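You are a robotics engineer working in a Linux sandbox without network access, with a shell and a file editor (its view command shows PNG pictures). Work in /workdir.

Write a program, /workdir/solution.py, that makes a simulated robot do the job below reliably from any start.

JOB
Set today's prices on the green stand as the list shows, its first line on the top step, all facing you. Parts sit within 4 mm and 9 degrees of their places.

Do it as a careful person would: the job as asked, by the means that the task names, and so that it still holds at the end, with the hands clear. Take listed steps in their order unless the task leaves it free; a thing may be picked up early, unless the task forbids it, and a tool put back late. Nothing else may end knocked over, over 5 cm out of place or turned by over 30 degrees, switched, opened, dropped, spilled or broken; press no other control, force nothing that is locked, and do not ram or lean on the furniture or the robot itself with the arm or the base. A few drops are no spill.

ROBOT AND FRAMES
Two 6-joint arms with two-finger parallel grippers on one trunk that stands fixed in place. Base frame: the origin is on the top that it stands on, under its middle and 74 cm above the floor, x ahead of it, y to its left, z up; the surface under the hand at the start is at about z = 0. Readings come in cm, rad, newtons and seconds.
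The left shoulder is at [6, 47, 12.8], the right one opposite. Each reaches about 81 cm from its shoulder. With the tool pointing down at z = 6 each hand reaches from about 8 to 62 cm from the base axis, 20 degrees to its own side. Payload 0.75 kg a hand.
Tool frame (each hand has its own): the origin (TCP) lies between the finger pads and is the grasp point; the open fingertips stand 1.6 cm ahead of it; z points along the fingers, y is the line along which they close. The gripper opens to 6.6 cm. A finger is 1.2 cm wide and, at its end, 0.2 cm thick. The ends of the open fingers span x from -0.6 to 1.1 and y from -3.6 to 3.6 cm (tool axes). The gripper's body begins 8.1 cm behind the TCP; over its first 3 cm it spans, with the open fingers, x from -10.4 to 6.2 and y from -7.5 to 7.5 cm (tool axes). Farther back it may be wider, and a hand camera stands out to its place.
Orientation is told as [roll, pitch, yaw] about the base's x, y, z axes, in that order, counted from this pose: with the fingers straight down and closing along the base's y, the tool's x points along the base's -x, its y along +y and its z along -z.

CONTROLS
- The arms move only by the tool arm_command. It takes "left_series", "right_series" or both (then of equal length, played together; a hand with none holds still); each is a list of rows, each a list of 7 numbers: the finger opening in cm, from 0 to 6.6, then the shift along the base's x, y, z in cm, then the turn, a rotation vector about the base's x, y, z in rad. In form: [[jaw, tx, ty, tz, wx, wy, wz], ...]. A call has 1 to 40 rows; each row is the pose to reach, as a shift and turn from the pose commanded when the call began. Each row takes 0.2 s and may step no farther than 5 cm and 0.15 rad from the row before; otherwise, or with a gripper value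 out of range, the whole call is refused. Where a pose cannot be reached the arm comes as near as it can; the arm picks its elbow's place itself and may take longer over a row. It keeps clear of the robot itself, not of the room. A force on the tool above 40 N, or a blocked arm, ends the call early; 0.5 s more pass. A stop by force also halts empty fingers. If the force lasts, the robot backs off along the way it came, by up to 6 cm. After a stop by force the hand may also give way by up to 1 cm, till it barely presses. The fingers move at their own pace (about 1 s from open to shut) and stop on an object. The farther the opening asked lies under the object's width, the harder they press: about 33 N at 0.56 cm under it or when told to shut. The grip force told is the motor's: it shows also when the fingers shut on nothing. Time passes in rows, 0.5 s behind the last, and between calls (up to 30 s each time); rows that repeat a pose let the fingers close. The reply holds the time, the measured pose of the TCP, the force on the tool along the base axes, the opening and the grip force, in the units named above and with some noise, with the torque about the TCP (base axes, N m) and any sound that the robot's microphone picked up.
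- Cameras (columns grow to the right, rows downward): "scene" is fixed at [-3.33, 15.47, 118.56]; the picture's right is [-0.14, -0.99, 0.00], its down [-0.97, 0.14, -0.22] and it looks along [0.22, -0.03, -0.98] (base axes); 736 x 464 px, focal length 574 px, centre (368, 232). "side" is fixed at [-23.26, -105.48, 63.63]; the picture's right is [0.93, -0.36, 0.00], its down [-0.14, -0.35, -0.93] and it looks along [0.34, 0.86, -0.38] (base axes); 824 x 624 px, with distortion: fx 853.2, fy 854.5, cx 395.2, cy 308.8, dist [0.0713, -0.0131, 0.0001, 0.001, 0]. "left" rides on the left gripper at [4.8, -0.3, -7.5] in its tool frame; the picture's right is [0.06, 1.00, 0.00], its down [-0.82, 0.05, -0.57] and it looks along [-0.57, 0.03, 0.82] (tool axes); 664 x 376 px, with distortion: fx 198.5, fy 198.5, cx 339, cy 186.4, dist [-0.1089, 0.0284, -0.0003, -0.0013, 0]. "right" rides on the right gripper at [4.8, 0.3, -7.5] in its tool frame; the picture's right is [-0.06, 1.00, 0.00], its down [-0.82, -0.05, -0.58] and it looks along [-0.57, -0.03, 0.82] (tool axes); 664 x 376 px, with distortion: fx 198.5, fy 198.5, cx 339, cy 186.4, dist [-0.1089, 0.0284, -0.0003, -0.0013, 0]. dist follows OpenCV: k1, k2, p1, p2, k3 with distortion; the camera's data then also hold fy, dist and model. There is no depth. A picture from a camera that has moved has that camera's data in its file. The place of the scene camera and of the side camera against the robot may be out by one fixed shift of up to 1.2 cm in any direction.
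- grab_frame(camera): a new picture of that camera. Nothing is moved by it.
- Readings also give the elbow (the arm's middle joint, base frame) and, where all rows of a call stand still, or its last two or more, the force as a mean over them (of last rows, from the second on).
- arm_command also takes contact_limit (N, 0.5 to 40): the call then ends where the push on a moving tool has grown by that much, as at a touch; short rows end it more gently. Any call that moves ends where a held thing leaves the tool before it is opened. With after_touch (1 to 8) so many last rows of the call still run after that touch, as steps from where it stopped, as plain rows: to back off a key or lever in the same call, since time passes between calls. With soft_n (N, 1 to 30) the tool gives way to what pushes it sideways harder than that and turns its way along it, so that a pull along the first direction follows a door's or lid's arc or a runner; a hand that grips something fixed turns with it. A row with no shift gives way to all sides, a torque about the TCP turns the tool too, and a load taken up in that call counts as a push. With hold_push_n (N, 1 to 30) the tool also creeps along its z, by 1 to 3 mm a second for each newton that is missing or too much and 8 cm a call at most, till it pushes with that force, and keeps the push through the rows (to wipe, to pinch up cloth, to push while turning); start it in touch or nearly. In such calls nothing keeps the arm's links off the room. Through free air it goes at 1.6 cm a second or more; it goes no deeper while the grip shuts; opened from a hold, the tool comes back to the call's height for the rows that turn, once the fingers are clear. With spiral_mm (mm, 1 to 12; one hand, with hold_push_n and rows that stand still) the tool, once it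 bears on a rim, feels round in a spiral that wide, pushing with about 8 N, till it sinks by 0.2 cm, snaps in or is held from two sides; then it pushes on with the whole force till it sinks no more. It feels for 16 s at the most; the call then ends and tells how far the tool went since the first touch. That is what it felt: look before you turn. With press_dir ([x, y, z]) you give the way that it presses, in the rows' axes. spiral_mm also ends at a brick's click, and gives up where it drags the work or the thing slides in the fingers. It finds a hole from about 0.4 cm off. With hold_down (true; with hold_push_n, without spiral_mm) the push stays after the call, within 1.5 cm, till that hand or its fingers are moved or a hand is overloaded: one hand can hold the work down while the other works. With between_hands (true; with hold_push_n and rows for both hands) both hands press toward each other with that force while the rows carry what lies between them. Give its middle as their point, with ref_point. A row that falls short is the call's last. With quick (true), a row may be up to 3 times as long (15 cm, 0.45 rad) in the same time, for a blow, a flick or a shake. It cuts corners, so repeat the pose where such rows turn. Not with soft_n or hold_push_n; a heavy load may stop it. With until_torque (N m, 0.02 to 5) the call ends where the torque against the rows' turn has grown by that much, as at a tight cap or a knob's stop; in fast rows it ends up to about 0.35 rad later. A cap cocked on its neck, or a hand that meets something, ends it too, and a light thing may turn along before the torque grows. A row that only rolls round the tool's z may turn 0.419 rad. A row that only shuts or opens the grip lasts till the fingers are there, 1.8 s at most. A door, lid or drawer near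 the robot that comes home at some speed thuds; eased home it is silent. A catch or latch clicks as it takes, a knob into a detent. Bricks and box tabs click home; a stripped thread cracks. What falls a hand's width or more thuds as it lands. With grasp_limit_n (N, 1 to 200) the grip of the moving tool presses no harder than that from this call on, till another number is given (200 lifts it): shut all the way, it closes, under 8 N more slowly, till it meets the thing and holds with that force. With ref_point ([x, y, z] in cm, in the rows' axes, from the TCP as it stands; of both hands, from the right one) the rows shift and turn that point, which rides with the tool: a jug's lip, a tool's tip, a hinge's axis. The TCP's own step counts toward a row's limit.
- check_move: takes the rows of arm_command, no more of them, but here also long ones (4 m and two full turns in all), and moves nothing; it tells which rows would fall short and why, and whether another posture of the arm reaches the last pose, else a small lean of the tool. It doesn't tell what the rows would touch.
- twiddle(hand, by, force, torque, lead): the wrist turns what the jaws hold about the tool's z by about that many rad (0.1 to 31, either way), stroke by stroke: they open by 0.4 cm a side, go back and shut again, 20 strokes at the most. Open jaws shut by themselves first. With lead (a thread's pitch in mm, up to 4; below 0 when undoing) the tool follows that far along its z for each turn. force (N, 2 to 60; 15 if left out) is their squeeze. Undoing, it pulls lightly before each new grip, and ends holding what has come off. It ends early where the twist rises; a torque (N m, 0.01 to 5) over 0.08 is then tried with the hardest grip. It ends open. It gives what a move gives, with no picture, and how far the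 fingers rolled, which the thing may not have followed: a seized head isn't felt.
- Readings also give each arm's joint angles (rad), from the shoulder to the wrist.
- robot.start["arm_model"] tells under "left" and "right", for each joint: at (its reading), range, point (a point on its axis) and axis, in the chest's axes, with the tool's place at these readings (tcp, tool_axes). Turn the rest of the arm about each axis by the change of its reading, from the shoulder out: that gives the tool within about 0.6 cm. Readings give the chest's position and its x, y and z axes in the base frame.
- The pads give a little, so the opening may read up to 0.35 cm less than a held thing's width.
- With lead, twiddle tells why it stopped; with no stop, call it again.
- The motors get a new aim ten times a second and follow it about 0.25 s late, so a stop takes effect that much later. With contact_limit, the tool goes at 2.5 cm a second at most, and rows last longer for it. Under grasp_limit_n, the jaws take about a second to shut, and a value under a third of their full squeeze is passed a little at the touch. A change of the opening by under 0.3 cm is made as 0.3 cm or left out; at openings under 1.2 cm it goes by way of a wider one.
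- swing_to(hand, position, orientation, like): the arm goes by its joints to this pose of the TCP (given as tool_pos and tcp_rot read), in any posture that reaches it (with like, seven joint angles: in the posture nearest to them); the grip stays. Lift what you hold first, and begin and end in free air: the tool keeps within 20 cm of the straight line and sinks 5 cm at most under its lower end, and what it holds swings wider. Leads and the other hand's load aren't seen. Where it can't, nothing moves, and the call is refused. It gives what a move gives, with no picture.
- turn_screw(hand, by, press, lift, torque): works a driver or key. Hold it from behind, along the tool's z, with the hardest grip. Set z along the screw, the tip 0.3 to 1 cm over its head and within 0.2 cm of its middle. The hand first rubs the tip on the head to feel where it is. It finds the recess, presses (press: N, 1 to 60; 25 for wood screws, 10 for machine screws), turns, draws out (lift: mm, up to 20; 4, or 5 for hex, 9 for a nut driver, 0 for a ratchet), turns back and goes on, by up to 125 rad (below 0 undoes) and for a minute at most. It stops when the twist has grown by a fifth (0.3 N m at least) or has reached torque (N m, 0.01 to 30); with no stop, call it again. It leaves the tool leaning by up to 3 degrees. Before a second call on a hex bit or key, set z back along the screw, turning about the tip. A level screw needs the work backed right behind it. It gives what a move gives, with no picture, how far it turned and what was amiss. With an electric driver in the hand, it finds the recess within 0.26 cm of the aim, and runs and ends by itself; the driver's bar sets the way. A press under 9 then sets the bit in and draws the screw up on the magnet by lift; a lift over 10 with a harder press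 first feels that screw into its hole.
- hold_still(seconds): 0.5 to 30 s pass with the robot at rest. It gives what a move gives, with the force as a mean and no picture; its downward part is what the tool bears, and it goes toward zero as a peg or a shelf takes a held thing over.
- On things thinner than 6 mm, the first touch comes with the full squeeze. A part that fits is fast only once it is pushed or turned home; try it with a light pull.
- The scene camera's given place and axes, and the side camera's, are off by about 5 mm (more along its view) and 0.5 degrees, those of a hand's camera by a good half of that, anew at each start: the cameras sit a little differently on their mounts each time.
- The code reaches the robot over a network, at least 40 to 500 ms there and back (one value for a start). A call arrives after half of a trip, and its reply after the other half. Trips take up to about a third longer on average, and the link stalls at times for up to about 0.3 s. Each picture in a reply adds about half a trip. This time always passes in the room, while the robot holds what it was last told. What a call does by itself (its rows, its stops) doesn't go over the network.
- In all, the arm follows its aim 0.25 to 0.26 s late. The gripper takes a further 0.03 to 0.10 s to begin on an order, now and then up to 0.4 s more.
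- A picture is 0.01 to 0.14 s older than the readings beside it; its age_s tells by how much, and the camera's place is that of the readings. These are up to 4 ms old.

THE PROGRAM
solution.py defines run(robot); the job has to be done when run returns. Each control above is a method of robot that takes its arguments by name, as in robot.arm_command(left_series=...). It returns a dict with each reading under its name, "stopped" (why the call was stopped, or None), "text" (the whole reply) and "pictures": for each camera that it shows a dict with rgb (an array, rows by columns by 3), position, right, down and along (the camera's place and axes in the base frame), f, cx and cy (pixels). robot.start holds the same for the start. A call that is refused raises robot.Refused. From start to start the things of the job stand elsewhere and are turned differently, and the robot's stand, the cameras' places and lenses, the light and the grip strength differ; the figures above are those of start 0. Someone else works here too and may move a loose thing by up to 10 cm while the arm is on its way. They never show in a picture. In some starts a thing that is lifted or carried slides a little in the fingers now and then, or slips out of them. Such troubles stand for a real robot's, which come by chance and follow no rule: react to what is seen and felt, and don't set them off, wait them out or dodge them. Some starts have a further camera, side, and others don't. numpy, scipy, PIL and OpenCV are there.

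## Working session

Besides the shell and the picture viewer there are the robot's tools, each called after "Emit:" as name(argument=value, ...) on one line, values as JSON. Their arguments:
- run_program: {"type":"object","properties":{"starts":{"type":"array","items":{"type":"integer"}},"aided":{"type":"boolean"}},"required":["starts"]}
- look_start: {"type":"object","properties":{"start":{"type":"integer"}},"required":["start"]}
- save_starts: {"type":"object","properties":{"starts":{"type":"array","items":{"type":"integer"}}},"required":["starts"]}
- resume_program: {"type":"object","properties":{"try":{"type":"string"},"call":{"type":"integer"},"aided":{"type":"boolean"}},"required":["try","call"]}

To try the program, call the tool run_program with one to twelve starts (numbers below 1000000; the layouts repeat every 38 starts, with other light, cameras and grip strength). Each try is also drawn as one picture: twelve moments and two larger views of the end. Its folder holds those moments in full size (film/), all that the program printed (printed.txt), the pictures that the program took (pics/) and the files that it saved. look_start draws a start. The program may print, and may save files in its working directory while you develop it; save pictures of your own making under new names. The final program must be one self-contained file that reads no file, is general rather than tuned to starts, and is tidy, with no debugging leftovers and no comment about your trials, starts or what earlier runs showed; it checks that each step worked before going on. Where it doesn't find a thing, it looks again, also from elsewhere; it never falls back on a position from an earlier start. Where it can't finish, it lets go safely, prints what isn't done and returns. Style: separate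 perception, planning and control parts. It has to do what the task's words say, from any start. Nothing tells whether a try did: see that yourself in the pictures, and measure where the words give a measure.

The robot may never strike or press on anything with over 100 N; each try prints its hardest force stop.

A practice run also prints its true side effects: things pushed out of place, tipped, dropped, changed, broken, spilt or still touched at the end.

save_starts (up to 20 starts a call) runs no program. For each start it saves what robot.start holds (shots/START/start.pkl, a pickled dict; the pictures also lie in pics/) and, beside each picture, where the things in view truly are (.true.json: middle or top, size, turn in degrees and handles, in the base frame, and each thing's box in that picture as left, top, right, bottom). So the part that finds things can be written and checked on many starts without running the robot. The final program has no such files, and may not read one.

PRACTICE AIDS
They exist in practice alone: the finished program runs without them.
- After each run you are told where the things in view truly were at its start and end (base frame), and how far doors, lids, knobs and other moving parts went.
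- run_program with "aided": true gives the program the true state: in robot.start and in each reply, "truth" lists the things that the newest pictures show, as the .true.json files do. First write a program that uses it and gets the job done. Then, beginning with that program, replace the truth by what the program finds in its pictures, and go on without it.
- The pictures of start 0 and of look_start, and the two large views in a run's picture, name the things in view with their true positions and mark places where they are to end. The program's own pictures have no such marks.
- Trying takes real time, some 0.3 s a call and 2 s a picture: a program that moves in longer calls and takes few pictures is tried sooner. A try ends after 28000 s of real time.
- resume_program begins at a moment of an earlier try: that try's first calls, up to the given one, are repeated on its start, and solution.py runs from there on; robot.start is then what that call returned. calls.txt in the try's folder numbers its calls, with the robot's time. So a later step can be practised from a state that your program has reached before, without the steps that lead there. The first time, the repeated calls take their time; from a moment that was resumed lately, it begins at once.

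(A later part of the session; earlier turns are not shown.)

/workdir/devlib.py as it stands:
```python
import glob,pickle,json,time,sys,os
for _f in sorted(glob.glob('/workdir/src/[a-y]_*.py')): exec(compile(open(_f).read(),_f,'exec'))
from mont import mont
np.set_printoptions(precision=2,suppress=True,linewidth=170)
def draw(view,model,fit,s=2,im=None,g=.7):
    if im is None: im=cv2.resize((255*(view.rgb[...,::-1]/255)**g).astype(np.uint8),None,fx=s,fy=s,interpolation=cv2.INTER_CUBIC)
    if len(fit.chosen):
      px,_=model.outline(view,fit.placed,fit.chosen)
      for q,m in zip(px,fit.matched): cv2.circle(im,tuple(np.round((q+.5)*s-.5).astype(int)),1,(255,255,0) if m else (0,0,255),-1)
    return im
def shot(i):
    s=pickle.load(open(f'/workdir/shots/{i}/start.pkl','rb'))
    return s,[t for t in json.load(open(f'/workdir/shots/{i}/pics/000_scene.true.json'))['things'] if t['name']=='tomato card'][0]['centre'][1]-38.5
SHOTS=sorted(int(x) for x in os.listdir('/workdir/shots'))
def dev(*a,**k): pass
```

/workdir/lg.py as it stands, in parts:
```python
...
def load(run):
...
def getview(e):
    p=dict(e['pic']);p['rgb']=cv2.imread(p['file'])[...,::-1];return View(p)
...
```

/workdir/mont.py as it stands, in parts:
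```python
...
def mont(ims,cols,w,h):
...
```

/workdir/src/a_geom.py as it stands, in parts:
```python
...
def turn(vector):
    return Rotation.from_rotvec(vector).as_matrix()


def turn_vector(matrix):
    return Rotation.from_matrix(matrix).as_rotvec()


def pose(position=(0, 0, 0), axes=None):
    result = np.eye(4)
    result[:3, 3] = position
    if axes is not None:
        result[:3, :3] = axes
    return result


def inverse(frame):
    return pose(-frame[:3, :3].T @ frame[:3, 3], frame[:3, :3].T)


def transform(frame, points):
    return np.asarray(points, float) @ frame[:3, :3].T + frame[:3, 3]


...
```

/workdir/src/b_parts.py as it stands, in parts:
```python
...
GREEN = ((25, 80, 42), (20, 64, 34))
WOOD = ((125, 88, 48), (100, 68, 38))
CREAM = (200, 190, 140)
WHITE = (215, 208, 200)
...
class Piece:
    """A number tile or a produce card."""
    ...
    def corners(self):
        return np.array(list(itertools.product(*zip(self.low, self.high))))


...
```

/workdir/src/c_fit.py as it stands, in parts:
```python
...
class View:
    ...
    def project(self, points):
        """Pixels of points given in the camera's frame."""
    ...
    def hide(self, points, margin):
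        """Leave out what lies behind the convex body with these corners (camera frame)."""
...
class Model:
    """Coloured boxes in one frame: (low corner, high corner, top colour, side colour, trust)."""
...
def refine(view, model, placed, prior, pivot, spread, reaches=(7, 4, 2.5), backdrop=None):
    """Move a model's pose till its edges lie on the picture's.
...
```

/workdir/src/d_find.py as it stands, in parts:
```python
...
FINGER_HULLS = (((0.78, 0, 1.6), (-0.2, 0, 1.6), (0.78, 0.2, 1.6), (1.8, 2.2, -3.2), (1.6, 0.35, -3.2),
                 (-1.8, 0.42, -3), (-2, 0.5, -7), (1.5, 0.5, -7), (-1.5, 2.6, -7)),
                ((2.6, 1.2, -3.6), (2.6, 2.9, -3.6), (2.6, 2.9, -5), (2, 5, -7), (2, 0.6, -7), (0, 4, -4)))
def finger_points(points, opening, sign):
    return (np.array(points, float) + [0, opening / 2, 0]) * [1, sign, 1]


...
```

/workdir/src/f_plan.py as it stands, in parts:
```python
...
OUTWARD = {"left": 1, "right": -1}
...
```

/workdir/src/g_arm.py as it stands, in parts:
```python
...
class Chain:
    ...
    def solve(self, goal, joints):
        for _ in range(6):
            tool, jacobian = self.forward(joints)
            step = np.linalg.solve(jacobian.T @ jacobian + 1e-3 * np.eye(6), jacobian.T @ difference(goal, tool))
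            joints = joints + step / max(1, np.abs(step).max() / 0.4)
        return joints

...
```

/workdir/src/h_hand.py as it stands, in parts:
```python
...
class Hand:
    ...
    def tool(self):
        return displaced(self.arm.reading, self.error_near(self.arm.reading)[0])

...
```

```bash
cd /workdir && python lg.py 006_start0 0 9999 move gripped calib arm_command; cat runs/006_start0/printed.txt
```

```text
3 calib side=left share=0.88 off=[ 0.11  0.13  0.46  0.   -0.    0.  ]
6 calib side=right share=1.0 off=[ 0.11 -0.07 -0.24  0.    0.   -0.  ]
37 move side=right src=(1, 2) dst=(0, 0) lean=21.0 height=10.0
58 gripped opening=0.4
135 move side=left src=(2, 1) dst=(0, 2) lean=0.0 height=11.2
156 gripped opening=0.4
250 move side=left src=(0, 0) dst=(0, 1) lean=0.0 height=9.4
271 gripped opening=0.37
342 move side=right src=(0, 1) dst=(0, 3) lean=0.0 height=9.4
368 gripped opening=0.4
445 move side=left src=(1, 0) dst=(1, 3) lean=12.0 height=10.0
471 gripped opening=0.37
548 move side=right src=(2, 1) dst=(1, 1) lean=9.0 height=11.51
569 gripped opening=0.37
681 move side=right src=(3, 1) dst=(1, 2) lean=0.0 height=12.4
707 gripped opening=0.37
802 move side=left src=(1, 2) dst=(1, 0) lean=0.0 height=11.51
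823 gripped opening=0.4
930 move side=right src=(2, 2) dst=(2, 0) lean=33.0 height=11.2
951 gripped opening=0.4
1021 move side=right src=(1, 0) dst=(2, 1) lean=18.0 height=13.62
1042 gripped opening=0.37
1107 move side=left src=(0, 1) dst=(2, 2) lean=9.0 height=13.62
1128 gripped opening=0.4
1199 move side=right src=(3, 0) dst=(2, 3) lean=0.0 height=13.62
1230 gripped opening=0.37
1318 move side=right src=(0, 0) dst=(3, 2) lean=12.0 height=13.62
1349 gripped opening=0.37
1431 move side=right src=(2, 0) dst=(3, 3) lean=0.0 height=15.73
1462 gripped opening=0.37
1533 move side=left src=(1, 1) dst=(3, 1) lean=6.0 height=15.73
1554 gripped opening=0.37
1630 move side=left src=(2, 2) dst=(3, 0) lean=0.0 height=15.73
1661 gripped opening=0.37
cpu 40
```

View /workdir/runs/006_start0/film.png

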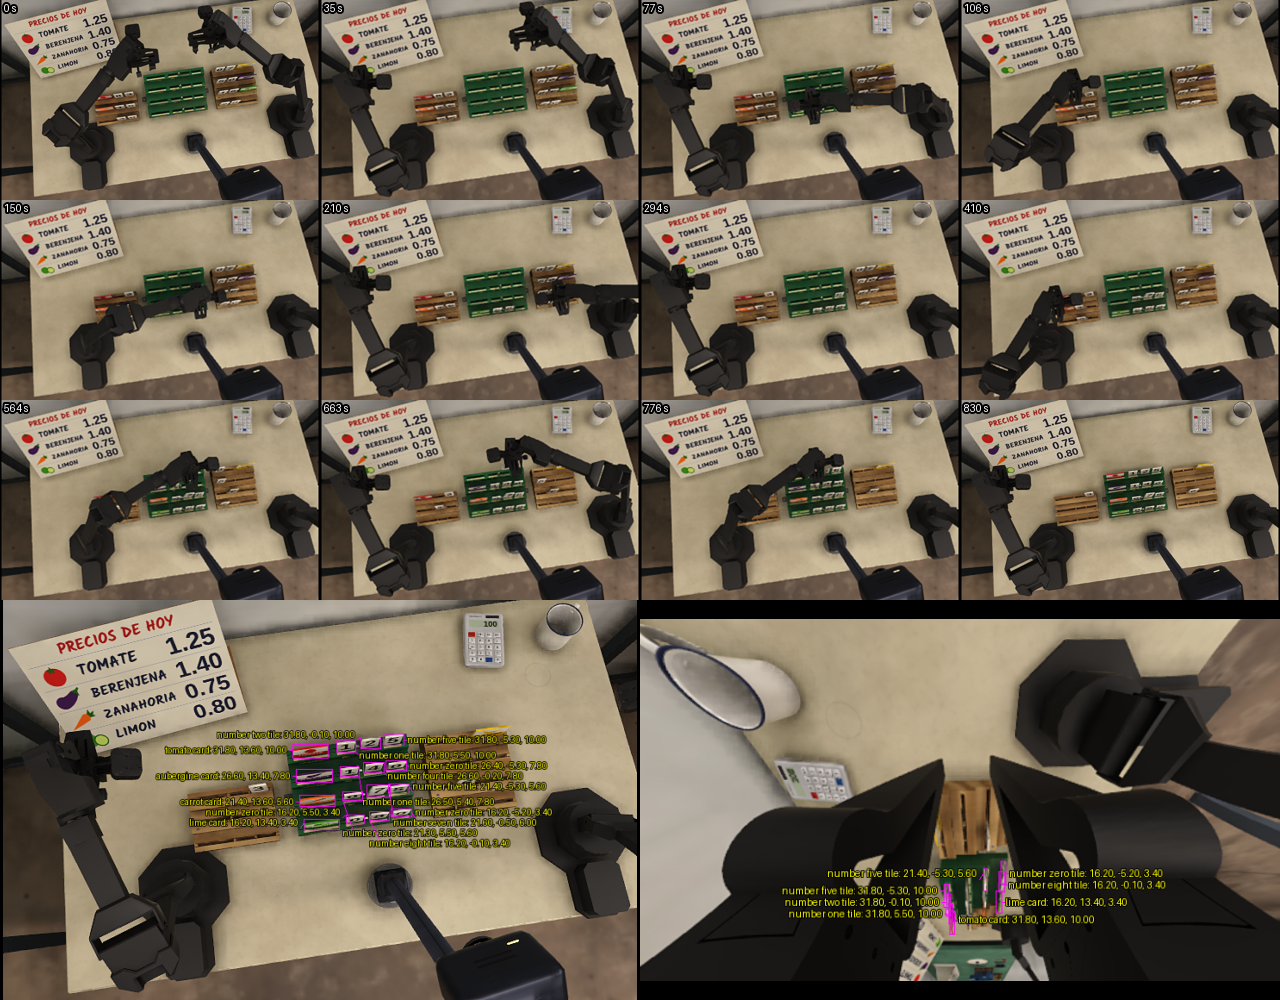

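```bash
cd /workdir && python lg.py 006_start0 705 803 look held steer force
```

```text
706 look r right r n177 0.75 jump[-0.03  0.00  0.05 | -0.0  -0.1  -0.1] sp8
711 look r right r n198 0.82 jump[ 0.02 -0.02  0.07 |  0.0  -0.2  -0.1] sp8
712 held n66 0.92 jump[-0.01  0.01  0.02 | -0.5  -1.1  -0.6]
713 steer [ 0.09  0.03 -0.18 |  0.2   0.9   0.4]
716 look r green s n288 0.81 jump[-0.12  0.02 -0.02 |  0.1   0.1  -0.2] sp24
717 held n66 0.93 jump[-0.07 -0.01  0.01 |  0.7   0.7  -0.1]
718 steer [-0.50  0.10  0.09 | -1.1  -0.4  -1.1]
720 look r green s n285 0.80 jump[ 0.00 -0.00 -0.00 |  0.0  -0.0   0.0] sp8
721 held n68 0.93 jump[ 0.01  0.00  0.01 |  0.3  -0.0  -0.2]
722 steer [-0.51  0.10 -6.51 | -1.4  -0.3  -0.9]
726 look r green s n258 0.87 jump[-0.08  0.04 -0.07 | -0.3  -0.1  -0.9] sp24
727 held n35 0.97 jump[ 0.00 -0.00  0.03 | -0.2   0.0  -0.1]
728 steer [ 0.46  0.75  0.23 | -0.0   0.5   0.5]
732 look r green s n251 0.88 jump[ 0.05  0.01  0.00 |  0.0   0.0   0.1] sp8
733 held n86 1.00 jump[-0.04  0.01 -0.02 | -0.6   0.1   1.1]
734 steer [ 0.10 -0.00 -0.37 |  0.4   0.4  -0.7]
736 look r green s n249 0.88 jump[ 0.00  0.00 -0.00 | -0.0   0.0  -0.0] sp8
737 held n84 1.00 jump[-0.00  0.01 -0.02 |  0.0   0.0   0.0]
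738 steer [ 0.10 -0.01 -1.50 |  0.4   0.4  -0.7]
742 look r green s n217 0.90 jump[-0.01 -0.01 -0.00 |  0.1  -0.0   0.0] sp8
743 held n70 0.99 jump[ 0.01 -0.01 -0.01 |  0.3   0.0  -0.5]
744 steer [-0.07 -0.05 -0.33 | -0.3   0.5   0.7]
748 look r green s n224 0.86 jump[ 0.01 -0.00  0.01 | -0.0  -0.0  -0.1] sp8
749 held n66 0.94 jump[ 0.00 -0.01  0.04 | -0.1  -0.0   0.0]
750 steer [ 0.04 -0.10  0.07 | -0.2   0.1  -0.2]
754 look r green s n211 0.85 jump[-0.00  0.01  0.01 |  0.1   0.1  -0.1] sp8
755 held n70 1.00 jump[ 0.01  0.01  0.03 |  0.3  -0.1  -0.1]
756 steer [ 0.02  0.16  0.28 | -0.1  -0.0   0.0]
760 look r green s n220 0.86 jump[-0.00  0.01 -0.01 | -0.1  -0.0  -0.0] sp8
761 held n69 0.99 jump[-0.00 -0.00  0.05 | -0.1  -0.0   0.1]
762 steer [ 0.04  0.24  0.04 |  0.3  -0.0   0.0]
766 look r green s n217 0.86 jump[ 0.00 -0.00  0.01 |  0.1   0.0   0.1] sp8
767 held n69 0.99 jump[-0.01 -0.02  0.04 | -0.1   0.1   0.1]
768 steer [-0.00  0.08 -0.09 |  0.4  -0.1  -0.1]
770 look r green s n216 0.86 jump[-0.00 -0.00  0.00 |  0.0   0.0   0.0] sp8
771 held n70 0.99 jump[-0.00 -0.01  0.03 | -0.1  -0.0   0.1]
772 steer [-0.00  0.09 -0.97 |  0.5  -0.1  -0.3]
775 force force=[-1.5 -5.4  4. ]
777 look r green s n210 0.92 jump[-0.02 -0.02  0.03 |  0.0  -0.0   0.1] sp8
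778 held n70 0.99 jump[-0.01 -0.00 -0.01 | -0.2   0.1   0.1]
779 steer [-0.06 -0.22 -1.25 |  0.3  -0.1   0.1]
782 force force=[ -4.2 -17.9  16.4]
784 look r green s n204 0.90 jump[-0.02  0.00 -0.04 |  0.0  -0.0  -0.0] sp8
785 held n81 0.95 jump[-0.05 -0.01 -0.06 |  1.3   0.7  -0.3]
786 steer [-0.12 -0.15 -1.36 | -0.9  -0.9   0.4]
789 force force=[ -5.8 -16.9  25.3]
791 look r green s n204 0.87 jump[ 0.01  0.01  0.01 | -0.0   0.0   0.0] sp8
792 held n84 0.98 jump[-0.02 -0.23  0.13 | -1.3   0.1  -0.7]
793 steer [-0.11 -0.12 -1.18 | -0.1  -1.0   1.2]
796 look r green s n224 0.80 jump[-0.02  0.05  0.01 | -0.0   0.0  -0.2] sp8
800 look r green s n327 0.82 jump[-0.03  0.01  0.04 |  0.1   0.1   0.2] sp8
```

```bash
cd /workdir && cat > t13.py <<'E'
from lg import *
L=load(sys.argv[1]); name=sys.argv[2]
for i,(k,e) in list(enumerate(L))[int(sys.argv[3]):int(sys.argv[4])]:
    if k=='grab_frame':
        for t in e['reply'].get('truth',[]):
            if name in t['name']: print(i,{a:b for a,b in t.items() if a not in('box','name')})
E
python t13.py 006_start0 seven 700 830
```

```text
701 {'centre': [31.4, -21.5, 6.9], 'size': [4.0, 0.5, 6.0], 'yaw': -90.0, 'tilt': 0, 'foot_top_z': [3.9, 9.9]}
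705 {'centre': [31.3, -21.5, 6.9], 'size': [4.0, 0.5, 6.0], 'yaw': -90.0, 'tilt': 1, 'foot_top_z': [3.9, 9.9]}
710 {'centre': [31.3, -21.6, 9.3], 'size': [4.0, 0.5, 6.0], 'yaw': -90.0, 'tilt': 0, 'foot_top_z': [6.3, 12.3]}
715 {'centre': [21.8, -0.2, 15.3], 'size': [4.0, 0.5, 6.0], 'yaw': -89.0, 'tilt': 1, 'foot_top_z': [12.3, 18.3]}
719 {'centre': [21.8, -0.2, 15.3], 'size': [4.0, 0.5, 6.0], 'yaw': -89.0, 'tilt': 1, 'foot_top_z': [12.3, 18.3]}
725 {'centre': [20.8, -0.8, 8.6], 'size': [4.0, 0.5, 6.0], 'yaw': -90.0, 'tilt': 1, 'foot_top_z': [5.5, 11.6]}
731 {'centre': [21.2, -0.1, 9.2], 'size': [4.0, 0.5, 6.0], 'yaw': -90.0, 'tilt': 1, 'foot_top_z': [6.2, 12.2]}
735 {'centre': [21.2, -0.1, 9.2], 'size': [4.0, 0.5, 6.0], 'yaw': -90.0, 'tilt': 1, 'foot_top_z': [6.2, 12.2]}
741 {'centre': [21.4, -0.1, 8.0], 'size': [4.0, 0.5, 6.0], 'yaw': -91.0, 'tilt': 1, 'foot_top_z': [5.0, 11.0]}
747 {'centre': [21.3, 0.0, 7.6], 'size': [4.0, 0.5, 6.0], 'yaw': -90.0, 'tilt': 1, 'foot_top_z': [4.6, 10.6]}
753 {'centre': [21.3, -0.3, 7.3], 'size': [4.0, 0.5, 6.0], 'yaw': -90.0, 'tilt': 1, 'foot_top_z': [4.3, 10.3]}
759 {'centre': [21.3, -0.3, 7.5], 'size': [4.0, 0.5, 6.0], 'yaw': -90.0, 'tilt': 1, 'foot_top_z': [4.5, 10.5]}
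765 {'centre': [21.4, -0.2, 7.6], 'size': [4.0, 0.5, 6.0], 'yaw': -90.0, 'tilt': 1, 'foot_top_z': [4.6, 10.6]}
769 {'centre': [21.4, -0.2, 7.6], 'size': [4.0, 0.5, 6.0], 'yaw': -90.0, 'tilt': 1, 'foot_top_z': [4.6, 10.6]}
776 {'centre': [21.4, 0.1, 7.1], 'size': [4.0, 0.5, 6.0], 'yaw': -91.0, 'tilt': 1, 'foot_top_z': [4.1, 10.1]}
783 {'centre': [21.5, 0.1, 7.0], 'size': [4.0, 0.5, 6.0], 'yaw': -90.0, 'tilt': 1, 'foot_top_z': [4.0, 10.0]}
790 {'centre': [21.5, 0.2, 7.0], 'size': [4.0, 0.5, 6.0], 'yaw': -90.0, 'tilt': 3, 'foot_top_z': [3.9, 10.1]}
795 {'centre': [21.6, -0.5, 6.0], 'size': [4.0, 0.5, 6.0], 'yaw': -90.0, 'tilt': 11, 'foot_top_z': [2.7, 9.3]}
799 {'centre': [21.6, -0.5, 6.0], 'size': [4.0, 0.5, 6.0], 'yaw': -90.0, 'tilt': 11, 'foot_top_z': [2.7, 9.3]}
804 {'centre': [21.6, -0.5, 6.0], 'size': [4.0, 0.5, 6.0], 'yaw': -90.0, 'tilt': 11, 'foot_top_z': [2.7, 9.3]}
809 {'centre': [21.6, -0.5, 6.0], 'size': [4.0, 0.5, 6.0], 'yaw': -90.0, 'tilt': 11, 'foot_top_z': [2.7, 9.3]}
812 {'centre': [21.6, -0.5, 6.0], 'size': [4.0, 0.5, 6.0], 'yaw': -90.0, 'tilt': 11, 'foot_top_z': [2.7, 9.3]}
817 {'centre': [21.6, -0.5, 6.0], 'size': [4.0, 0.5, 6.0], 'yaw': -90.0, 'tilt': 11, 'foot_top_z': [2.7, 9.3]}
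821 {'centre': [21.6, -0.5, 6.0], 'size': [4.0, 0.5, 6.0], 'yaw': -90.0, 'tilt': 11, 'foot_top_z': [2.7, 9.3]}
826 {'centre': [21.6, -0.5, 6.0], 'size': [4.0, 0.5, 6.0], 'yaw': -90.0, 'tilt': 11, 'foot_top_z': [2.7, 9.3]}
```

```bash
cd /workdir && cat > t13.py <<'E'
from lg import *
L=load(sys.argv[1])
YS=[13.5,5.5,-.1,-5.3]
out=[]
for i,(k,e) in enumerate(L):
    if k=='move':
        r,c=e['dst']; T=np.array([16.2+5.2*r,YS[c],3.4+2.2*r]); seat=e['seat']; print(); print(i,e['side'],e['dst'],int(e['lean']),end=': ')
    if k=='grab_frame': tr=e['reply'].get('truth',[])
    if k=='force': print('F%d'%e['force'][2],end=' ')
    if k=='steer' and e['held']:
        est=transform(e['at'],[0,0,3])-transform(seat,[0,0,3])
        if np.linalg.norm(est)<1.9 and tr:
            t=min(tr,key=lambda t:np.linalg.norm(np.array(t.get('centre',[0,0,0]))-T-est)); d=np.array(t['centre'])-T
            out.append((r,c,*est,*d))
            if est[2]<1.3 or 1: print('(%.2f %.2f %.2f/%.1f %.1f %.1f)'%(*est,*d),end=' ')
out=np.array(out);print()
for r in range(4):
    o=out[out[:,0]==r];print(r,(o[:,5:]-o[:,2:5]).mean(0),(o[:,5:]-o[:,2:5]).std(0))
E
python t13.py 006_start0 | sed -E 's/0\./\./g' | awk '{n=NF; if(n>32){printf "%s %s %s %s %s ...", $1,$2,$3,$4,$5; for(i=n-22;i<=n;i++) printf " %s",$i; print ""} else print}'
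```

```text
37 right (0, 0) 21: ... (-.05 -.11 1.86/-.2 -.4 2.7) F0 (.01 -.28 .83/-.1 -.4 1.7) F1 (-.01 -.20 .45/-.1 -.3 1.2) F0 (-.03 -.26 -.29/-.1 -.3 .6)
135 left (0, 2) 0: ... (-.03 -.00 1.67/.0 -.2 1.7) F3 (.02 -.08 1.01/.0 -.3 1.1) F7 (-.02 -.05 .13/.0 -.2 .2) F15 (.00 -.06 .13/.0 -.2 .2)
250 left (0, 1) 0: ... (-.07 .01 1.73/-.1 -.2 1.8) F2 (-.04 .03 .73/-.1 -.2 .8) F1 (-.04 .05 .13/-.1 -.1 .2) F13 (-.04 .04 .11/-.1 -.2 .1)
342 right (0, 3) 0: ... (-.02 -.02 1.68/-.1 -.1 2.2) F0 (-.03 .03 .86/-.1 .0 1.4) F2 (-.03 -.04 .04/-.1 -.1 .5) F1 (-.04 -.07 -.21/-.1 -.1 .2)
445 left (1, 3) 12: ... (-.00 .02 1.59/.0 -.4 1.6) F0 (.03 .00 .91/.0 -.4 .9) F1 (.00 -.02 .27/.0 -.3 .3) F8 (.01 -.04 .25/.0 -.3 .3)
548 right (1, 1) 9: ... (-.03 -.17 1.67/-.1 -.1 2.1) F0 (.07 -.24 .96/.1 -.1 1.3) F1 (.03 -.22 .44/.0 -.1 .8) F3 (.05 -.23 -.30/.0 -.1 .1)
681 right (1, 2) 0: ... (.01 -.07 1.77/.0 -.1 2.0) F4 (.07 .23 1.25/.0 .2 1.5) F16 (.17 .10 1.06/.1 .2 1.4) F25 (.16 .12 1.18/.1 .3 1.4)
802 left (1, 0) 0: ... (-.12 .14 1.68/-.2 .3 2.2) F1 (-.16 .11 1.02/-.2 .3 1.5) F2 (-.05 .16 .08/-.1 .2 .5) F12 (-.03 .13 -.23/-.1 .2 .2)
930 right (2, 0) 33: ... (-.01 .03 1.80/-.1 .0 2.2) F1 (.06 .19 1.12/.0 .1 1.6) F1 (.03 .07 -.10/.0 .0 .4) F0 (.02 .08 -.46/.0 -.1 .1)
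1021 right (2, 1) 18: ... (.01 .09 1.68/-.1 .1 2.1) F1 (-.04 -.03 .58/-.1 .0 1.0) F0 (-.03 -.02 .15/-.1 .0 .6) F0 (-.01 -.02 -.25/-.1 .0 .1)
1107 left (2, 2) 9: ... (-.01 .13 1.53/.0 -.3 1.5) F-1 (-.03 .16 .96/.0 -.3 .9) F4 (.04 .04 .25/.1 -.3 .2) F8 (.05 .07 .27/.1 -.3 .2)
1199 right (2, 3) 0: ... (-.02 -.05 1.58/-.1 -.1 1.9) F0 (-.01 .16 1.04/-.1 .2 1.4) F4 (.11 .16 .30/.1 .1 .7) F7 (.11 .19 -.38/.1 .1 .1)
1318 right (3, 2) 12: ... (-.03 .01 1.63/-.1 .0 2.1) F1 (-.07 .05 .55/-.1 .0 1.1) F1 (-.09 .08 .38/-.1 .0 .9) F3 (-.09 .08 -.11/-.1 .0 .4)
1431 right (3, 3) 0: ... (-.00 -.06 1.81/.0 .0 2.3) F2 (.02 .01 .95/.0 .0 1.4) F1 (-.05 -.07 -.21/-.1 -.1 .2) F0 (-.05 -.06 -.18/-.1 -.1 .2)
1533 left (3, 1) 6: ... (.02 .03 1.68/.0 -.4 1.5) F1 (-.02 .03 .88/.0 -.3 .7) F13 (-.03 .09 .42/.0 -.2 .2) F19 (-.03 .15 .42/.0 -.2 .2)
1630 left (3, 0) 0: ... (.06 .06 1.68/.0 .1 2.2) F2 (.07 .01 .80/.0 .0 1.3) F2 (-.05 .14 .03/.0 .0 .5) F1 (-.10 .14 -.34/-.1 .1 .1)
0 [-.05 -.16  .32] [.05 .08 .33]
1 [-.04 -.    .32] [.03 .18 .16]
2 [-.05 -.11  .31] [.05 .16 .2 ]
3 [-.03 -.1   .32] [.04 .16 .28]
```

```bash
cd /workdir && python lg.py 006_start0 zoom 712 733 771 778 785 && cp v/a.png v/b.png && python lg.py 006_start0 raw 706 733 771 785 796
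```

```text
(no output)
```

View /workdir/v/b.png

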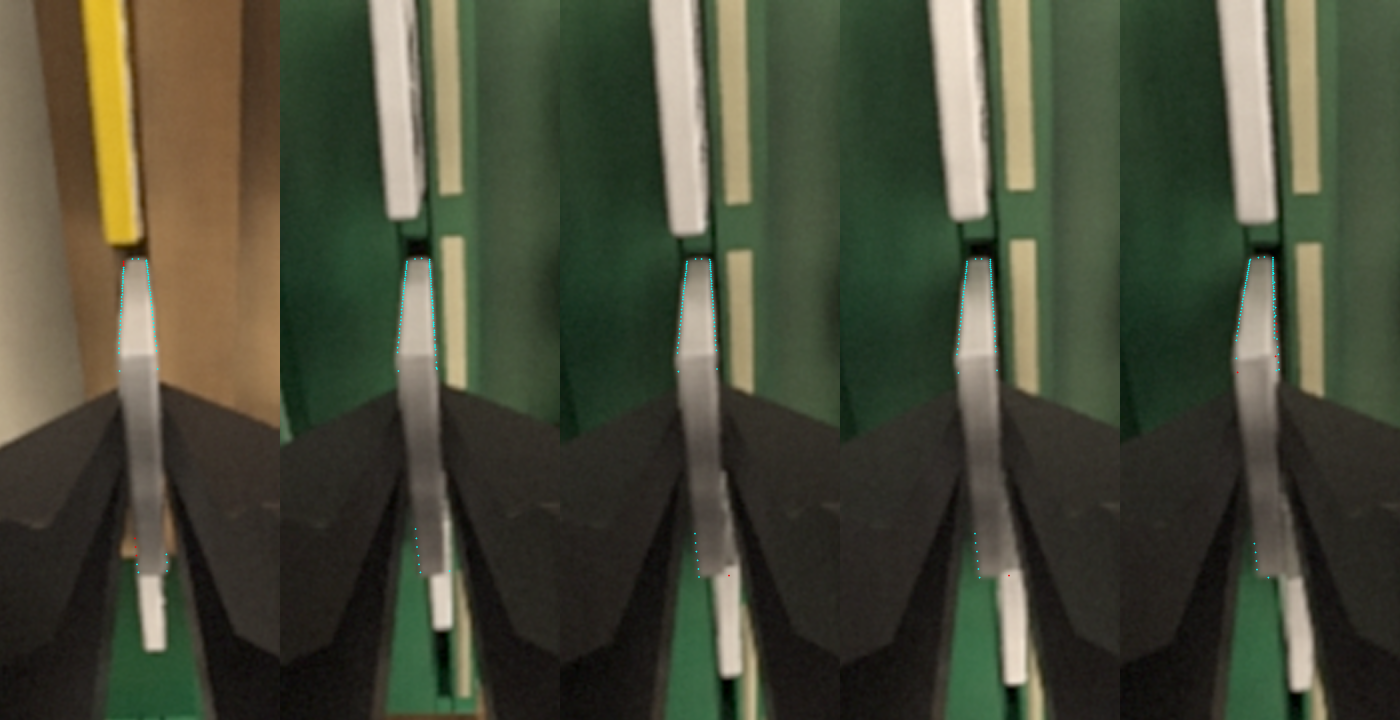

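View /workdir/v/a.png

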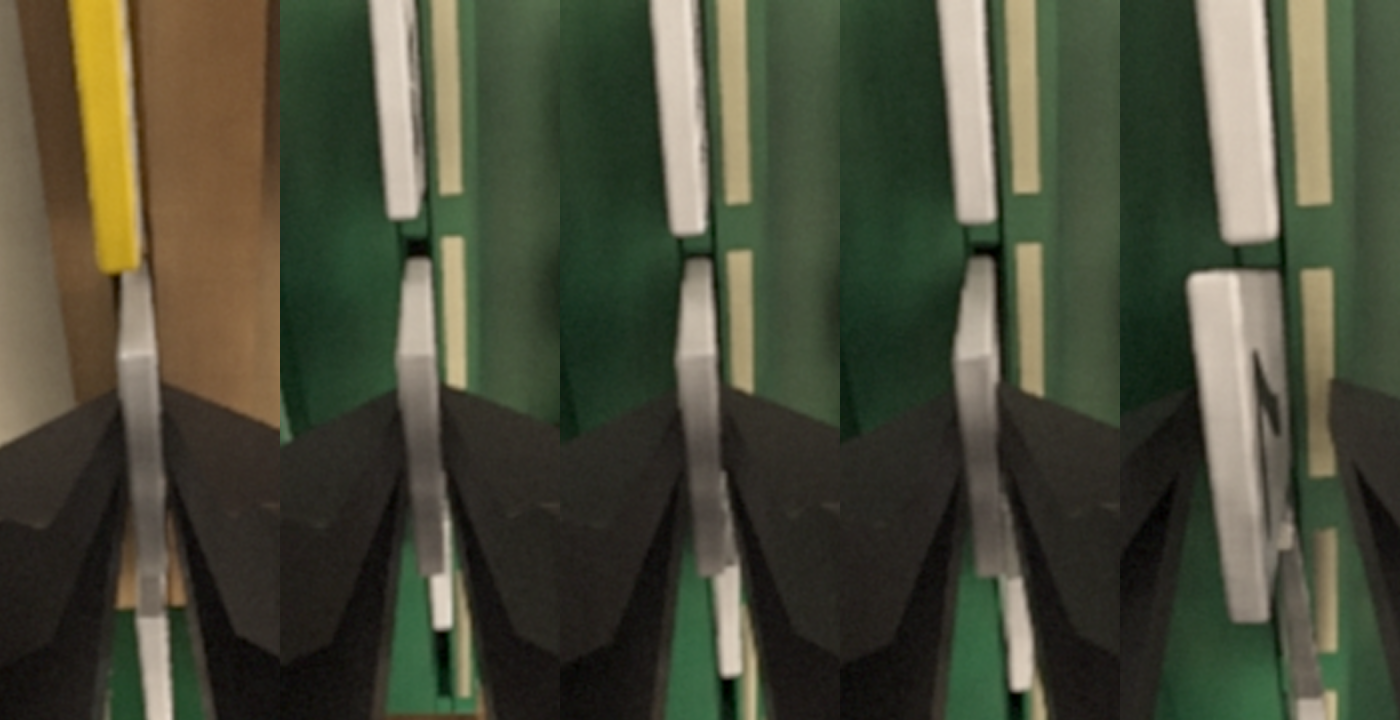

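```bash
cd /workdir && cat > t14.py <<'E'
from lg import *
L=load(sys.argv[1])
YS=[13.5,5.5,-.1,-5.3]
S=pose([24,5,0]);res={}
for i,(k,e) in enumerate(L):
    if k=='move': mv=e;key=(i,e['side'],e['src'],e['dst'],int(e['lean']));hold=None;res[key]=[]
    if k=='grab_frame': tr=e['reply'].get('truth',[])
    if k=='look': tool=e['tool'];mount=e['mount'];name=e['name']
    if k=='held':
        if hold is None:
            j=e['jump'];hold=mount@e['fit']['placed']@inverse(pose(j[:3],turn(j[3:])))
        if name=='green stand':
            P0=S@inverse(mv['stand'])@tool@hold;P1=S@inverse(mv['stand'])@tool@mount@e['fit']['placed']
            c0,c1=transform(P0,[0,0,3]),transform(P1,[0,0,3])
            t=min(tr,key=lambda t:np.linalg.norm(np.array(t.get('centre',[0,0,0]))-c0))
            if 1.5<t['centre'][2]-3.4-2.2*mv['dst'][0]<4.5: res[key].append((*(c0-t['centre']),*(c1-t['centre']),*np.degrees(turn_vector(P0[:3,:3])),*np.degrees(turn_vector(P1[:3,:3])),t['tilt'],t['yaw']+90))
for k,v in res.items():
    m=np.mean(v,0);print(k,len(v),m[:3],m[3:6],m[6:9].round(1),m[9:12].round(1),m[12:].round(1))
E
python t14.py 006_start0
```

```text
(37, 'right', (1, 2), (0, 0), 21) 6 [0.1  0.01 0.08] [ 0.07  0.24 -0.38] [ 1.5 -0.7  0.8] [-0.6 -0.7 -0.3] [2.8 0. ]
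(135, 'left', (2, 1), (0, 2), 0) 8 [ 0.11 -0.    0.05] [-0.07  0.2   0.36] [ 2.3  0.7 -0.5] [-0.9 -0.1  0.4] [3. 0.]
(250, 'left', (0, 0), (0, 1), 0) 5 [ 0.15 -0.01  0.07] [0.   0.21 0.46] [ 3.6  1.1 -1. ] [-0.  -0.1  0.1] [ 4. -1.]
(342, 'right', (0, 1), (0, 3), 0) 5 [0.1  0.16 0.08] [ 0.03  0.05 -0.03] [-0.2 -1.4 -0.4] [ 0.1 -0.1  0. ] [1. 1.]
(445, 'left', (1, 0), (1, 3), 12) 5 [ 0.1   0.04 -0.04] [-0.02  0.33  0.28] [ 4.6  1.  -0.3] [-0.9  0.1  0.4] [5. 0.]
(548, 'right', (2, 1), (1, 1), 9) 11 [ 0.06  0.02 -0.02] [ 0.04 -0.07  0.03] [-0.7  0.6  0.3] [-0.3  0.1  0. ] [ 1.  -0.7]
(681, 'right', (3, 1), (1, 2), 0) 9 [ 0.15  0.01 -0.04] [0.04 0.01 0.05] [-0.   0.   0.3] [-0.2 -0.2  0.1] [ 1.  -0.1]
(802, 'left', (1, 2), (1, 0), 0) 11 [ 0.23 -0.14 -0.14] [ 0.05 -0.07 -0.05] [ 0.2 -0.9  0.1] [0.6 0.  0.3] [ 2.5 -0.4]
(930, 'right', (2, 2), (2, 0), 33) 6 [ 0.13  0.03 -0.04] [ 0.1   0.08 -0.13] [ 0.3 -0.6  1. ] [-0.  -0.8 -0.1] [1.5 0. ]
(1021, 'right', (1, 0), (2, 1), 18) 4 [ 0.07  0.02 -0.1 ] [ 0.12 -0.03 -0.09] [-2.1  0.6  0.4] [-1.  -0.1 -0.6] [2. 0.]
(1107, 'left', (0, 1), (2, 2), 9) 3 [ 0.1   0.09 -0.06] [0.08 0.27 0.17] [ 3.1  0.4 -0.6] [-1.7 -0.2  0.5] [3.  0.3]
(1199, 'right', (3, 0), (2, 3), 0) 8 [ 0.09  0.08 -0.16] [ 0.1   0.01 -0.03] [0.  0.7 0.3] [ 0.1  0.2 -0. ] [ 1.  -0.1]
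(1318, 'right', (0, 0), (3, 2), 12) 7 [ 0.1  -0.01 -0.27] [ 0.14 -0.01 -0.26] [-1.3  0.4  0.2] [-0.8  0.  -0.3] [ 2.  -0.3]
(1431, 'right', (2, 0), (3, 3), 0) 5 [ 0.1  -0.06 -0.15] [ 0.08 -0.03 -0.26] [-0.3 -0.2 -0. ] [-0.1 -0.1 -0.2] [ 1.  -0.8]
(1533, 'left', (1, 1), (3, 1), 6) 4 [ 0.12  0.14 -0.24] [0.08 0.37 0.24] [ 5.2  0.1 -1. ] [-0.2 -0.1  0.2] [ 6.  -0.5]
(1630, 'left', (2, 2), (3, 0), 0) 5 [ 0.17  0.1  -0.22] [ 0.16 -0.02 -0.29] [-1.  -0.  -0.2] [-0.5  0.1  0.2] [1.4 0. ]
```

```bash
cd /workdir && cat > t15.py <<'E'
from lg import *
L=load('006_start0')
for t in L[-1][1]['reply']['truth']: print(t['name'],t.get('centre'),t.get('size'),t.get('yaw'),t.get('tilt'))
ims=[]
for i in (1420,1520):
    while L[i][0]!='look': i+=1
    v=getview(L[i][1]);im=(255*(v.rgb[0:130,290:390,::-1]/255)**.5).astype(np.uint8);ims.append(cv2.resize(im,None,fx=7,fy=7,interpolation=cv2.INTER_CUBIC))
cv2.imwrite('v/a.png',np.hstack(ims))
E
python t15.py
```

```text
tomato card [31.8, 13.6, 10.0] [8.0, 0.5, 6.0] -90.0 0
number one tile [31.8, 5.5, 10.0] [4.0, 0.5, 6.0] -91.0 0
number two tile [31.8, -0.1, 10.0] [4.0, 0.5, 6.0] -89.0 0
number five tile [21.4, -5.3, 5.6] [4.0, 0.5, 6.0] -90.0 0
aubergine card [26.6, 13.4, 7.8] [8.0, 0.5, 6.0] -90.0 0
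number one tile [26.5, 5.4, 7.8] [4.0, 0.5, 6.0] -90.0 0
number four tile [26.6, -0.2, 7.8] [4.0, 0.5, 6.0] -90.0 0
number zero tile [16.2, 5.5, 3.4] [4.0, 0.5, 6.0] -90.0 0
carrot card [21.4, 13.6, 5.6] [8.0, 0.5, 6.0] -90.0 0
number zero tile [16.2, -5.2, 3.4] [4.0, 0.5, 6.0] -90.0 0
number seven tile [21.6, -0.5, 6.0] [4.0, 0.5, 6.0] -90.0 11
number five tile [31.8, -5.3, 10.0] [4.0, 0.5, 6.0] -90.0 0
lime card [16.2, 13.4, 3.4] [8.0, 0.5, 6.0] -90.0 0
number zero tile [21.3, 5.5, 5.6] [4.0, 0.5, 6.0] -90.0 3
number eight tile [16.2, -0.1, 3.4] [4.0, 0.5, 6.0] -90.0 0
number zero tile [26.4, -5.3, 7.8] [4.0, 0.5, 6.0] -90.0 4
```

View /workdir/v/a.png

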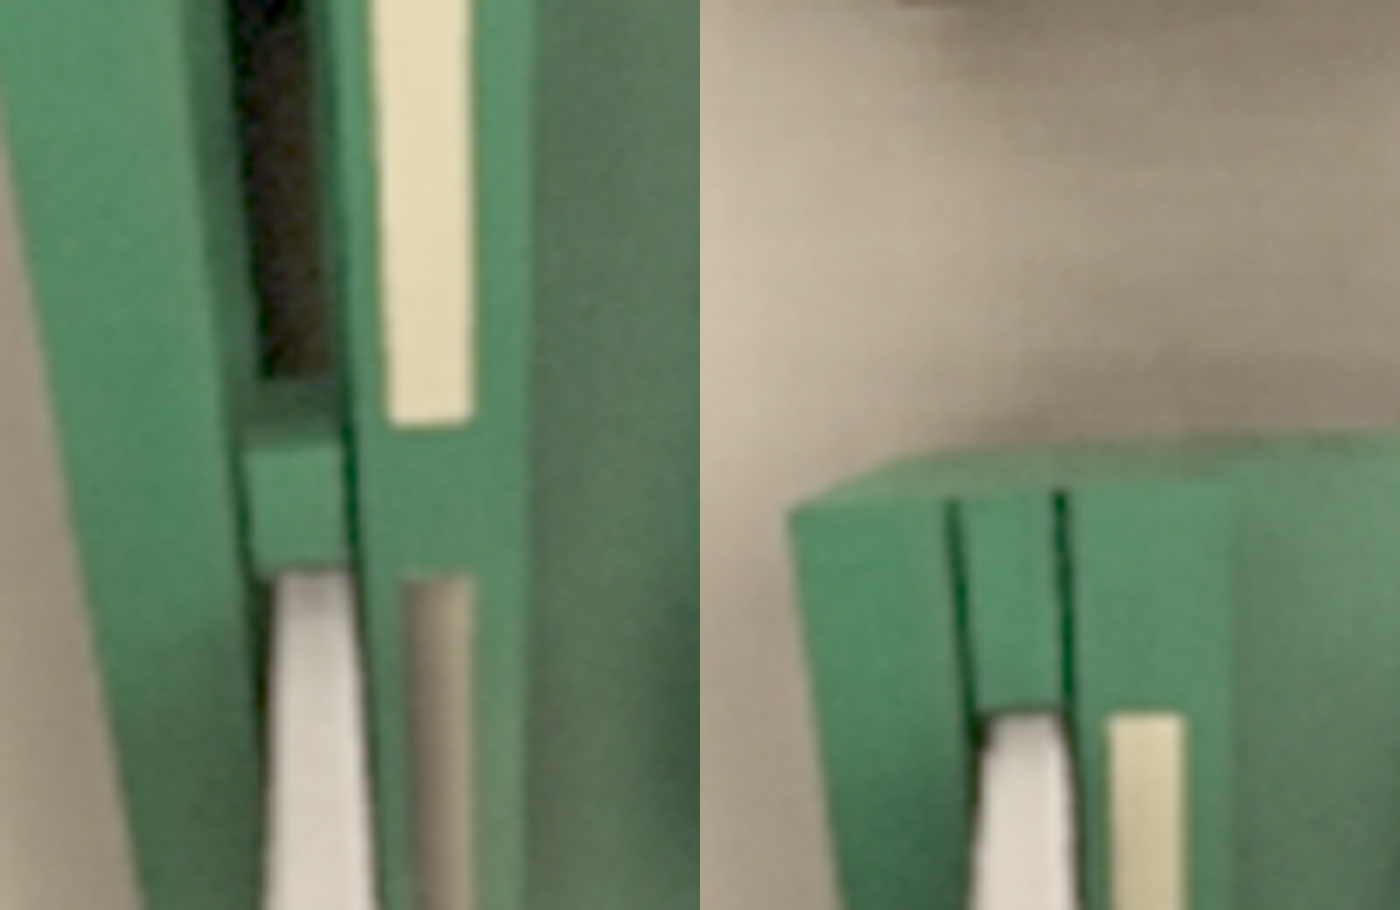

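```bash
cd /workdir && cat > t16.py <<'E'
from lg import *
L=load('006_start0')
names='front back half top0 s0 s1 sx gap end pitch rise yoff ptop pth pw'.split()
p0=np.array([1.6,1.6,14,2.0,-1.2,-.68,.085,.8,.15,5.2,2.2,0,6.4,.5,0])
def mk(p,filled):
    front,back,half,top0,s0,s1,sx,gap,end,pitch,rise,yoff,ptop,pth,pw=p;B=[]
    for r in range(4):
        x,top=pitch*(r-1.5),top0+rise*r
        B.append(([x-front,-half+yoff,0],[x+(back if r==3 else pitch-front),half+yoff,top],*GREEN,1))
        for c,(y,w) in enumerate(((8.5,8),(.5,4),(-5.1,4),(-10.3,4))):
            B.append(([x+s0,y-w/2-sx,top],[x+s1,y+w/2+sx,top+.03],CREAM,CREAM,1))
            if (r,c) in filled:
                col=filled[r,c];bad=(r,c) in((1,2),(1,1),(2,3))
                B.append(([x-pth/2,y-w/2-pw,.4+rise*r],[x+pth/2,y+w/2+pw,ptop+rise*r],col,.68*np.array(col),0 if bad or c==0 else 1))
            else: B.append(([x-gap/2,y-w/2-end,top-.005],[x+gap/2,y+w/2+end,top+.005],.22*np.array(GREEN[0]),.22*np.array(GREEN[0]),.5))
    return Model(B)
items=[];filled={};n=0
for i,(k,e) in enumerate(L):
    if k=='move': dst=e['dst']
    if k=='look' and e['name']=='green stand':
        held=L[i+1][0]=='held'
        if not held: filled=dict(filled);filled[dst]=WHITE if dst[1] else (150,80,30)
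        n+=1
        if n%2 and held: continue
        v=getview(e)
        for sign, hull in itertools.product((-1, 1), FINGER_HULLS): v.hide(transform(inverse(e['mount']), finger_points(hull, max(.5,e['opening']), sign)), 2)
        if held: v.hide(transform(L[i+1][1]['fit']['placed'],Piece(4 if dst[1] else 8).corners()),5)
        items.append([v,e['fit']['placed'],filled,inverse(e['mount']@e['fit']['placed'])[:3,3]])
print(len(items))
for fixed in ([9,10],[]):
  p=p0.copy()
  for it in range(3):
    H=np.eye(len(p))*1e-2;g=np.zeros(len(p));sh=[]
    for item in items:
        v,P,fl,piv=item;M=mk(p,fl);f=refine(v,M,P,P,piv,[1,1,1,.1,.1,.1],(4,2.5));item[1]=P=f.placed;sh.append(f.share)
        px,nr,pull,gap=f.obs;X=M.points[f.chosen];u=v.project(transform(P,X));r=((px-u)*nr).sum(1)
        sl=np.stack([((v.project(transform(P,X+.01*a))-u)*nr).sum(1)/.01 for a in np.eye(3)],1)
        Jp=np.hstack([sl,np.cross(X,sl)]);J=[]
        for j in range(len(p)):
            q=p.copy();q[j]+=1e-4;M2=mk(q,fl);X2=(M2.low[M.owners]+M.shares*(M2.high-M2.low)[M.owners])[f.chosen];J.append(((X2-X)*sl).sum(1)/1e-4)
        J=np.array(J).T;W=np.sqrt(pull)[:,None];J,Jp,r=J*W,Jp*W,r*W[:,0]
        Q,_=np.linalg.qr(Jp);J-=Q@(Q.T@J);H+=J.T@J;g+=J.T@r
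    for j in fixed: H[j,j]+=1e12
    p=p+np.linalg.solve(H,g)
  print(np.mean(sh).round(3),' '.join(f'{a}={b:.3f}' for a,b in zip(names,p)))
E
time python t16.py
```

```text
126
0.828 front=1.593 back=1.588 half=13.996 top0=1.989 s0=-1.219 s1=-0.680 sx=0.093 gap=0.875 end=0.180 pitch=5.200 rise=2.200 yoff=0.002 ptop=6.355 pth=0.522 pw=-0.010
0.829 front=1.598 back=1.583 half=14.002 top0=2.084 s0=-1.224 s1=-0.685 sx=0.093 gap=0.877 end=0.181 pitch=5.218 rise=2.187 yoff=0.001 ptop=6.443 pth=0.523 pw=-0.008
real	1m16.056s
user	1m15.553s
sys	0m0.290s
```

```bash
cd /workdir && cat > t17.py <<'E'
from lg import *
L=load('006_start0')
names='front0 front back half top0 gap end yoff ptop pth pw xs'.split()
p0=np.array([1.6,2.7,1.6,10,1.4,.86,.2,0,6.3,.5,0,0])
COL={'left':[None,(230,100,25),(200,30,25)],'right':[None,(70,160,35),(80,30,110),(220,170,20)]}
def mk(p,st):
    side,gone=st
    front0,front,back,half,top0,gap,end,yoff,ptop,pth,pw,xs=p;B=[];n=len(COL[side])
    for r in range(n):
        x,top=5.2*(r-(n-1)/2),top0+1.2*r
        B.append(([x-(front if r else front0),-half+yoff,0],[x+(back if r==n-1 else 5.2-front),half+yoff,top],*WOOD,1))
        for c,(y,w) in enumerate(((-7,4),(-2,4),(5,8))):
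            y*=OUTWARD[side];col=WHITE if c<2 else COL[side][r]
            if (side,r,c) not in gone and col:
                B.append(([x-pth/2,y-w/2-pw,.3+1.2*r],[x+pth/2,y+w/2+pw,ptop+1.2*r],col,.68*np.array(col),1))
            else: B.append(([x+xs-gap/2,y-w/2-end,top-.005],[x+xs+gap/2,y+w/2+end,top+.005],.22*np.array(WOOD[0]),.22*np.array(WOOD[0]),.5))
    return Model(B)
items=[];gone=set()
for i,(k,e) in enumerate(L):
    if k=='move': src=(e['side'],*e['src'])
    if k=='gripped': gone=gone|{src}
    if k=='look' and e['name']!='green stand' and e['opening']>1:
        v=getview(e)
        for sign, hull in itertools.product((-1, 1), FINGER_HULLS): v.hide(transform(inverse(e['mount']), finger_points(hull, max(.5,e['opening']), sign)), 2)
        items.append([v,e['fit']['placed'],(e['side'],gone),inverse(e['mount']@e['fit']['placed'])[:3,3]])
print(len(items))
for sel in ('left','right'):
  p=p0.copy()
  for it in range(3):
    H=np.eye(len(p))*1e-2;g=np.zeros(len(p));sh=[]
    for item in items:
        v,P,fl,piv=item
        if fl[0]!=sel: continue
        M=mk(p,fl);f=refine(v,M,P,P,piv,[1,1,1,.1,.1,.1],(4,2.5));item[1]=P=f.placed;sh.append(f.share)
        px,nr,pull,gap=f.obs;X=M.points[f.chosen];u=v.project(transform(P,X));r=((px-u)*nr).sum(1)
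        sl=np.stack([((v.project(transform(P,X+.01*a))-u)*nr).sum(1)/.01 for a in np.eye(3)],1)
        Jp=np.hstack([sl,np.cross(X,sl)]);J=[]
        for j in range(len(p)):
            q=p.copy();q[j]+=1e-4;M2=mk(q,fl);X2=(M2.low[M.owners]+M.shares*(M2.high-M2.low)[M.owners])[f.chosen];J.append(((X2-X)*sl).sum(1)/1e-4)
        J=np.array(J).T;W=np.sqrt(pull)[:,None];J,Jp,r=J*W,Jp*W,r*W[:,0]
        Q,_=np.linalg.qr(Jp);J-=Q@(Q.T@J);H+=J.T@J;g+=J.T@r
    p=p+np.linalg.solve(H,g)
  print(np.mean(sh).round(3),' '.join(f'{a}={b:.3f}' for a,b in zip(names,p)))
E
time python t17.py; python lg.py 006_start0 7 37 look; python lg.py 006_start0 pic 13 16 19 26 29 32
```

```text
83
0.805 front0=1.586 front=2.766 back=1.597 half=9.987 top0=1.517 gap=0.849 end=0.233 yoff=0.020 ptop=6.370 pth=0.504 pw=-0.011 xs=0.001
0.862 front0=1.587 front=2.661 back=1.617 half=9.995 top0=1.440 gap=0.868 end=0.248 yoff=-0.007 ptop=6.312 pth=0.502 pw=-0.018 xs=0.013
13 look l left ra n273 0.92 jump[-0.51 -1.23  0.11 | -3.4   0.4  -0.6] sp56
16 look l left ra n335 0.95 jump[-0.55  0.00 -0.10 |  0.9   1.2   0.3] sp24
19 look l left ra n232 0.98 jump[ 0.08  0.03  0.00 |  0.1   0.1   0.2] sp8
22 look l left ra n265 0.95 jump[ 0.24 -0.07  0.04 | -0.5  -1.0  -0.0] sp24
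26 look r right r n409 0.88 jump[ 0.28 -2.07  0.41 |  1.9   3.8   0.1] sp56
29 look r right r n364 0.91 jump[-0.03 -0.38 -0.06 | -1.7   0.2  -0.5] sp24
32 look r right r n290 0.95 jump[ 0.06  0.01  0.01 | -0.1  -0.2  -0.4] sp8
35 look r right r n292 0.93 jump[ 0.01  0.22 -0.06 |  0.6  -0.2  -0.2] sp24
real	0m16.450s
user	0m16.256s
sys	0m0.219s
```

```bash
cd /workdir && ls runs/006_start0/pics | grep png | head -20; python - <<'E'
from lg import *
L=load('006_start0')
ims=[cv2.imread(e['pic']['file']) for k,e in L[:37] if k=='grab_frame']
print(len(ims))
cv2.imwrite('v/a.png',mont(ims[2:],2,664,376))
E
```

```text
000_left.png
000_right.png
000_scene.png
000_side.png
002_left.png
005_right.png
006_scene.png
009_left.png
013_left.png
016_left.png
018_left.png
020_left.png
024_right.png
027_right.png
029_right.png
031_right.png
035_right.png
038_right.png
039_right.png
041_right.png
12
```

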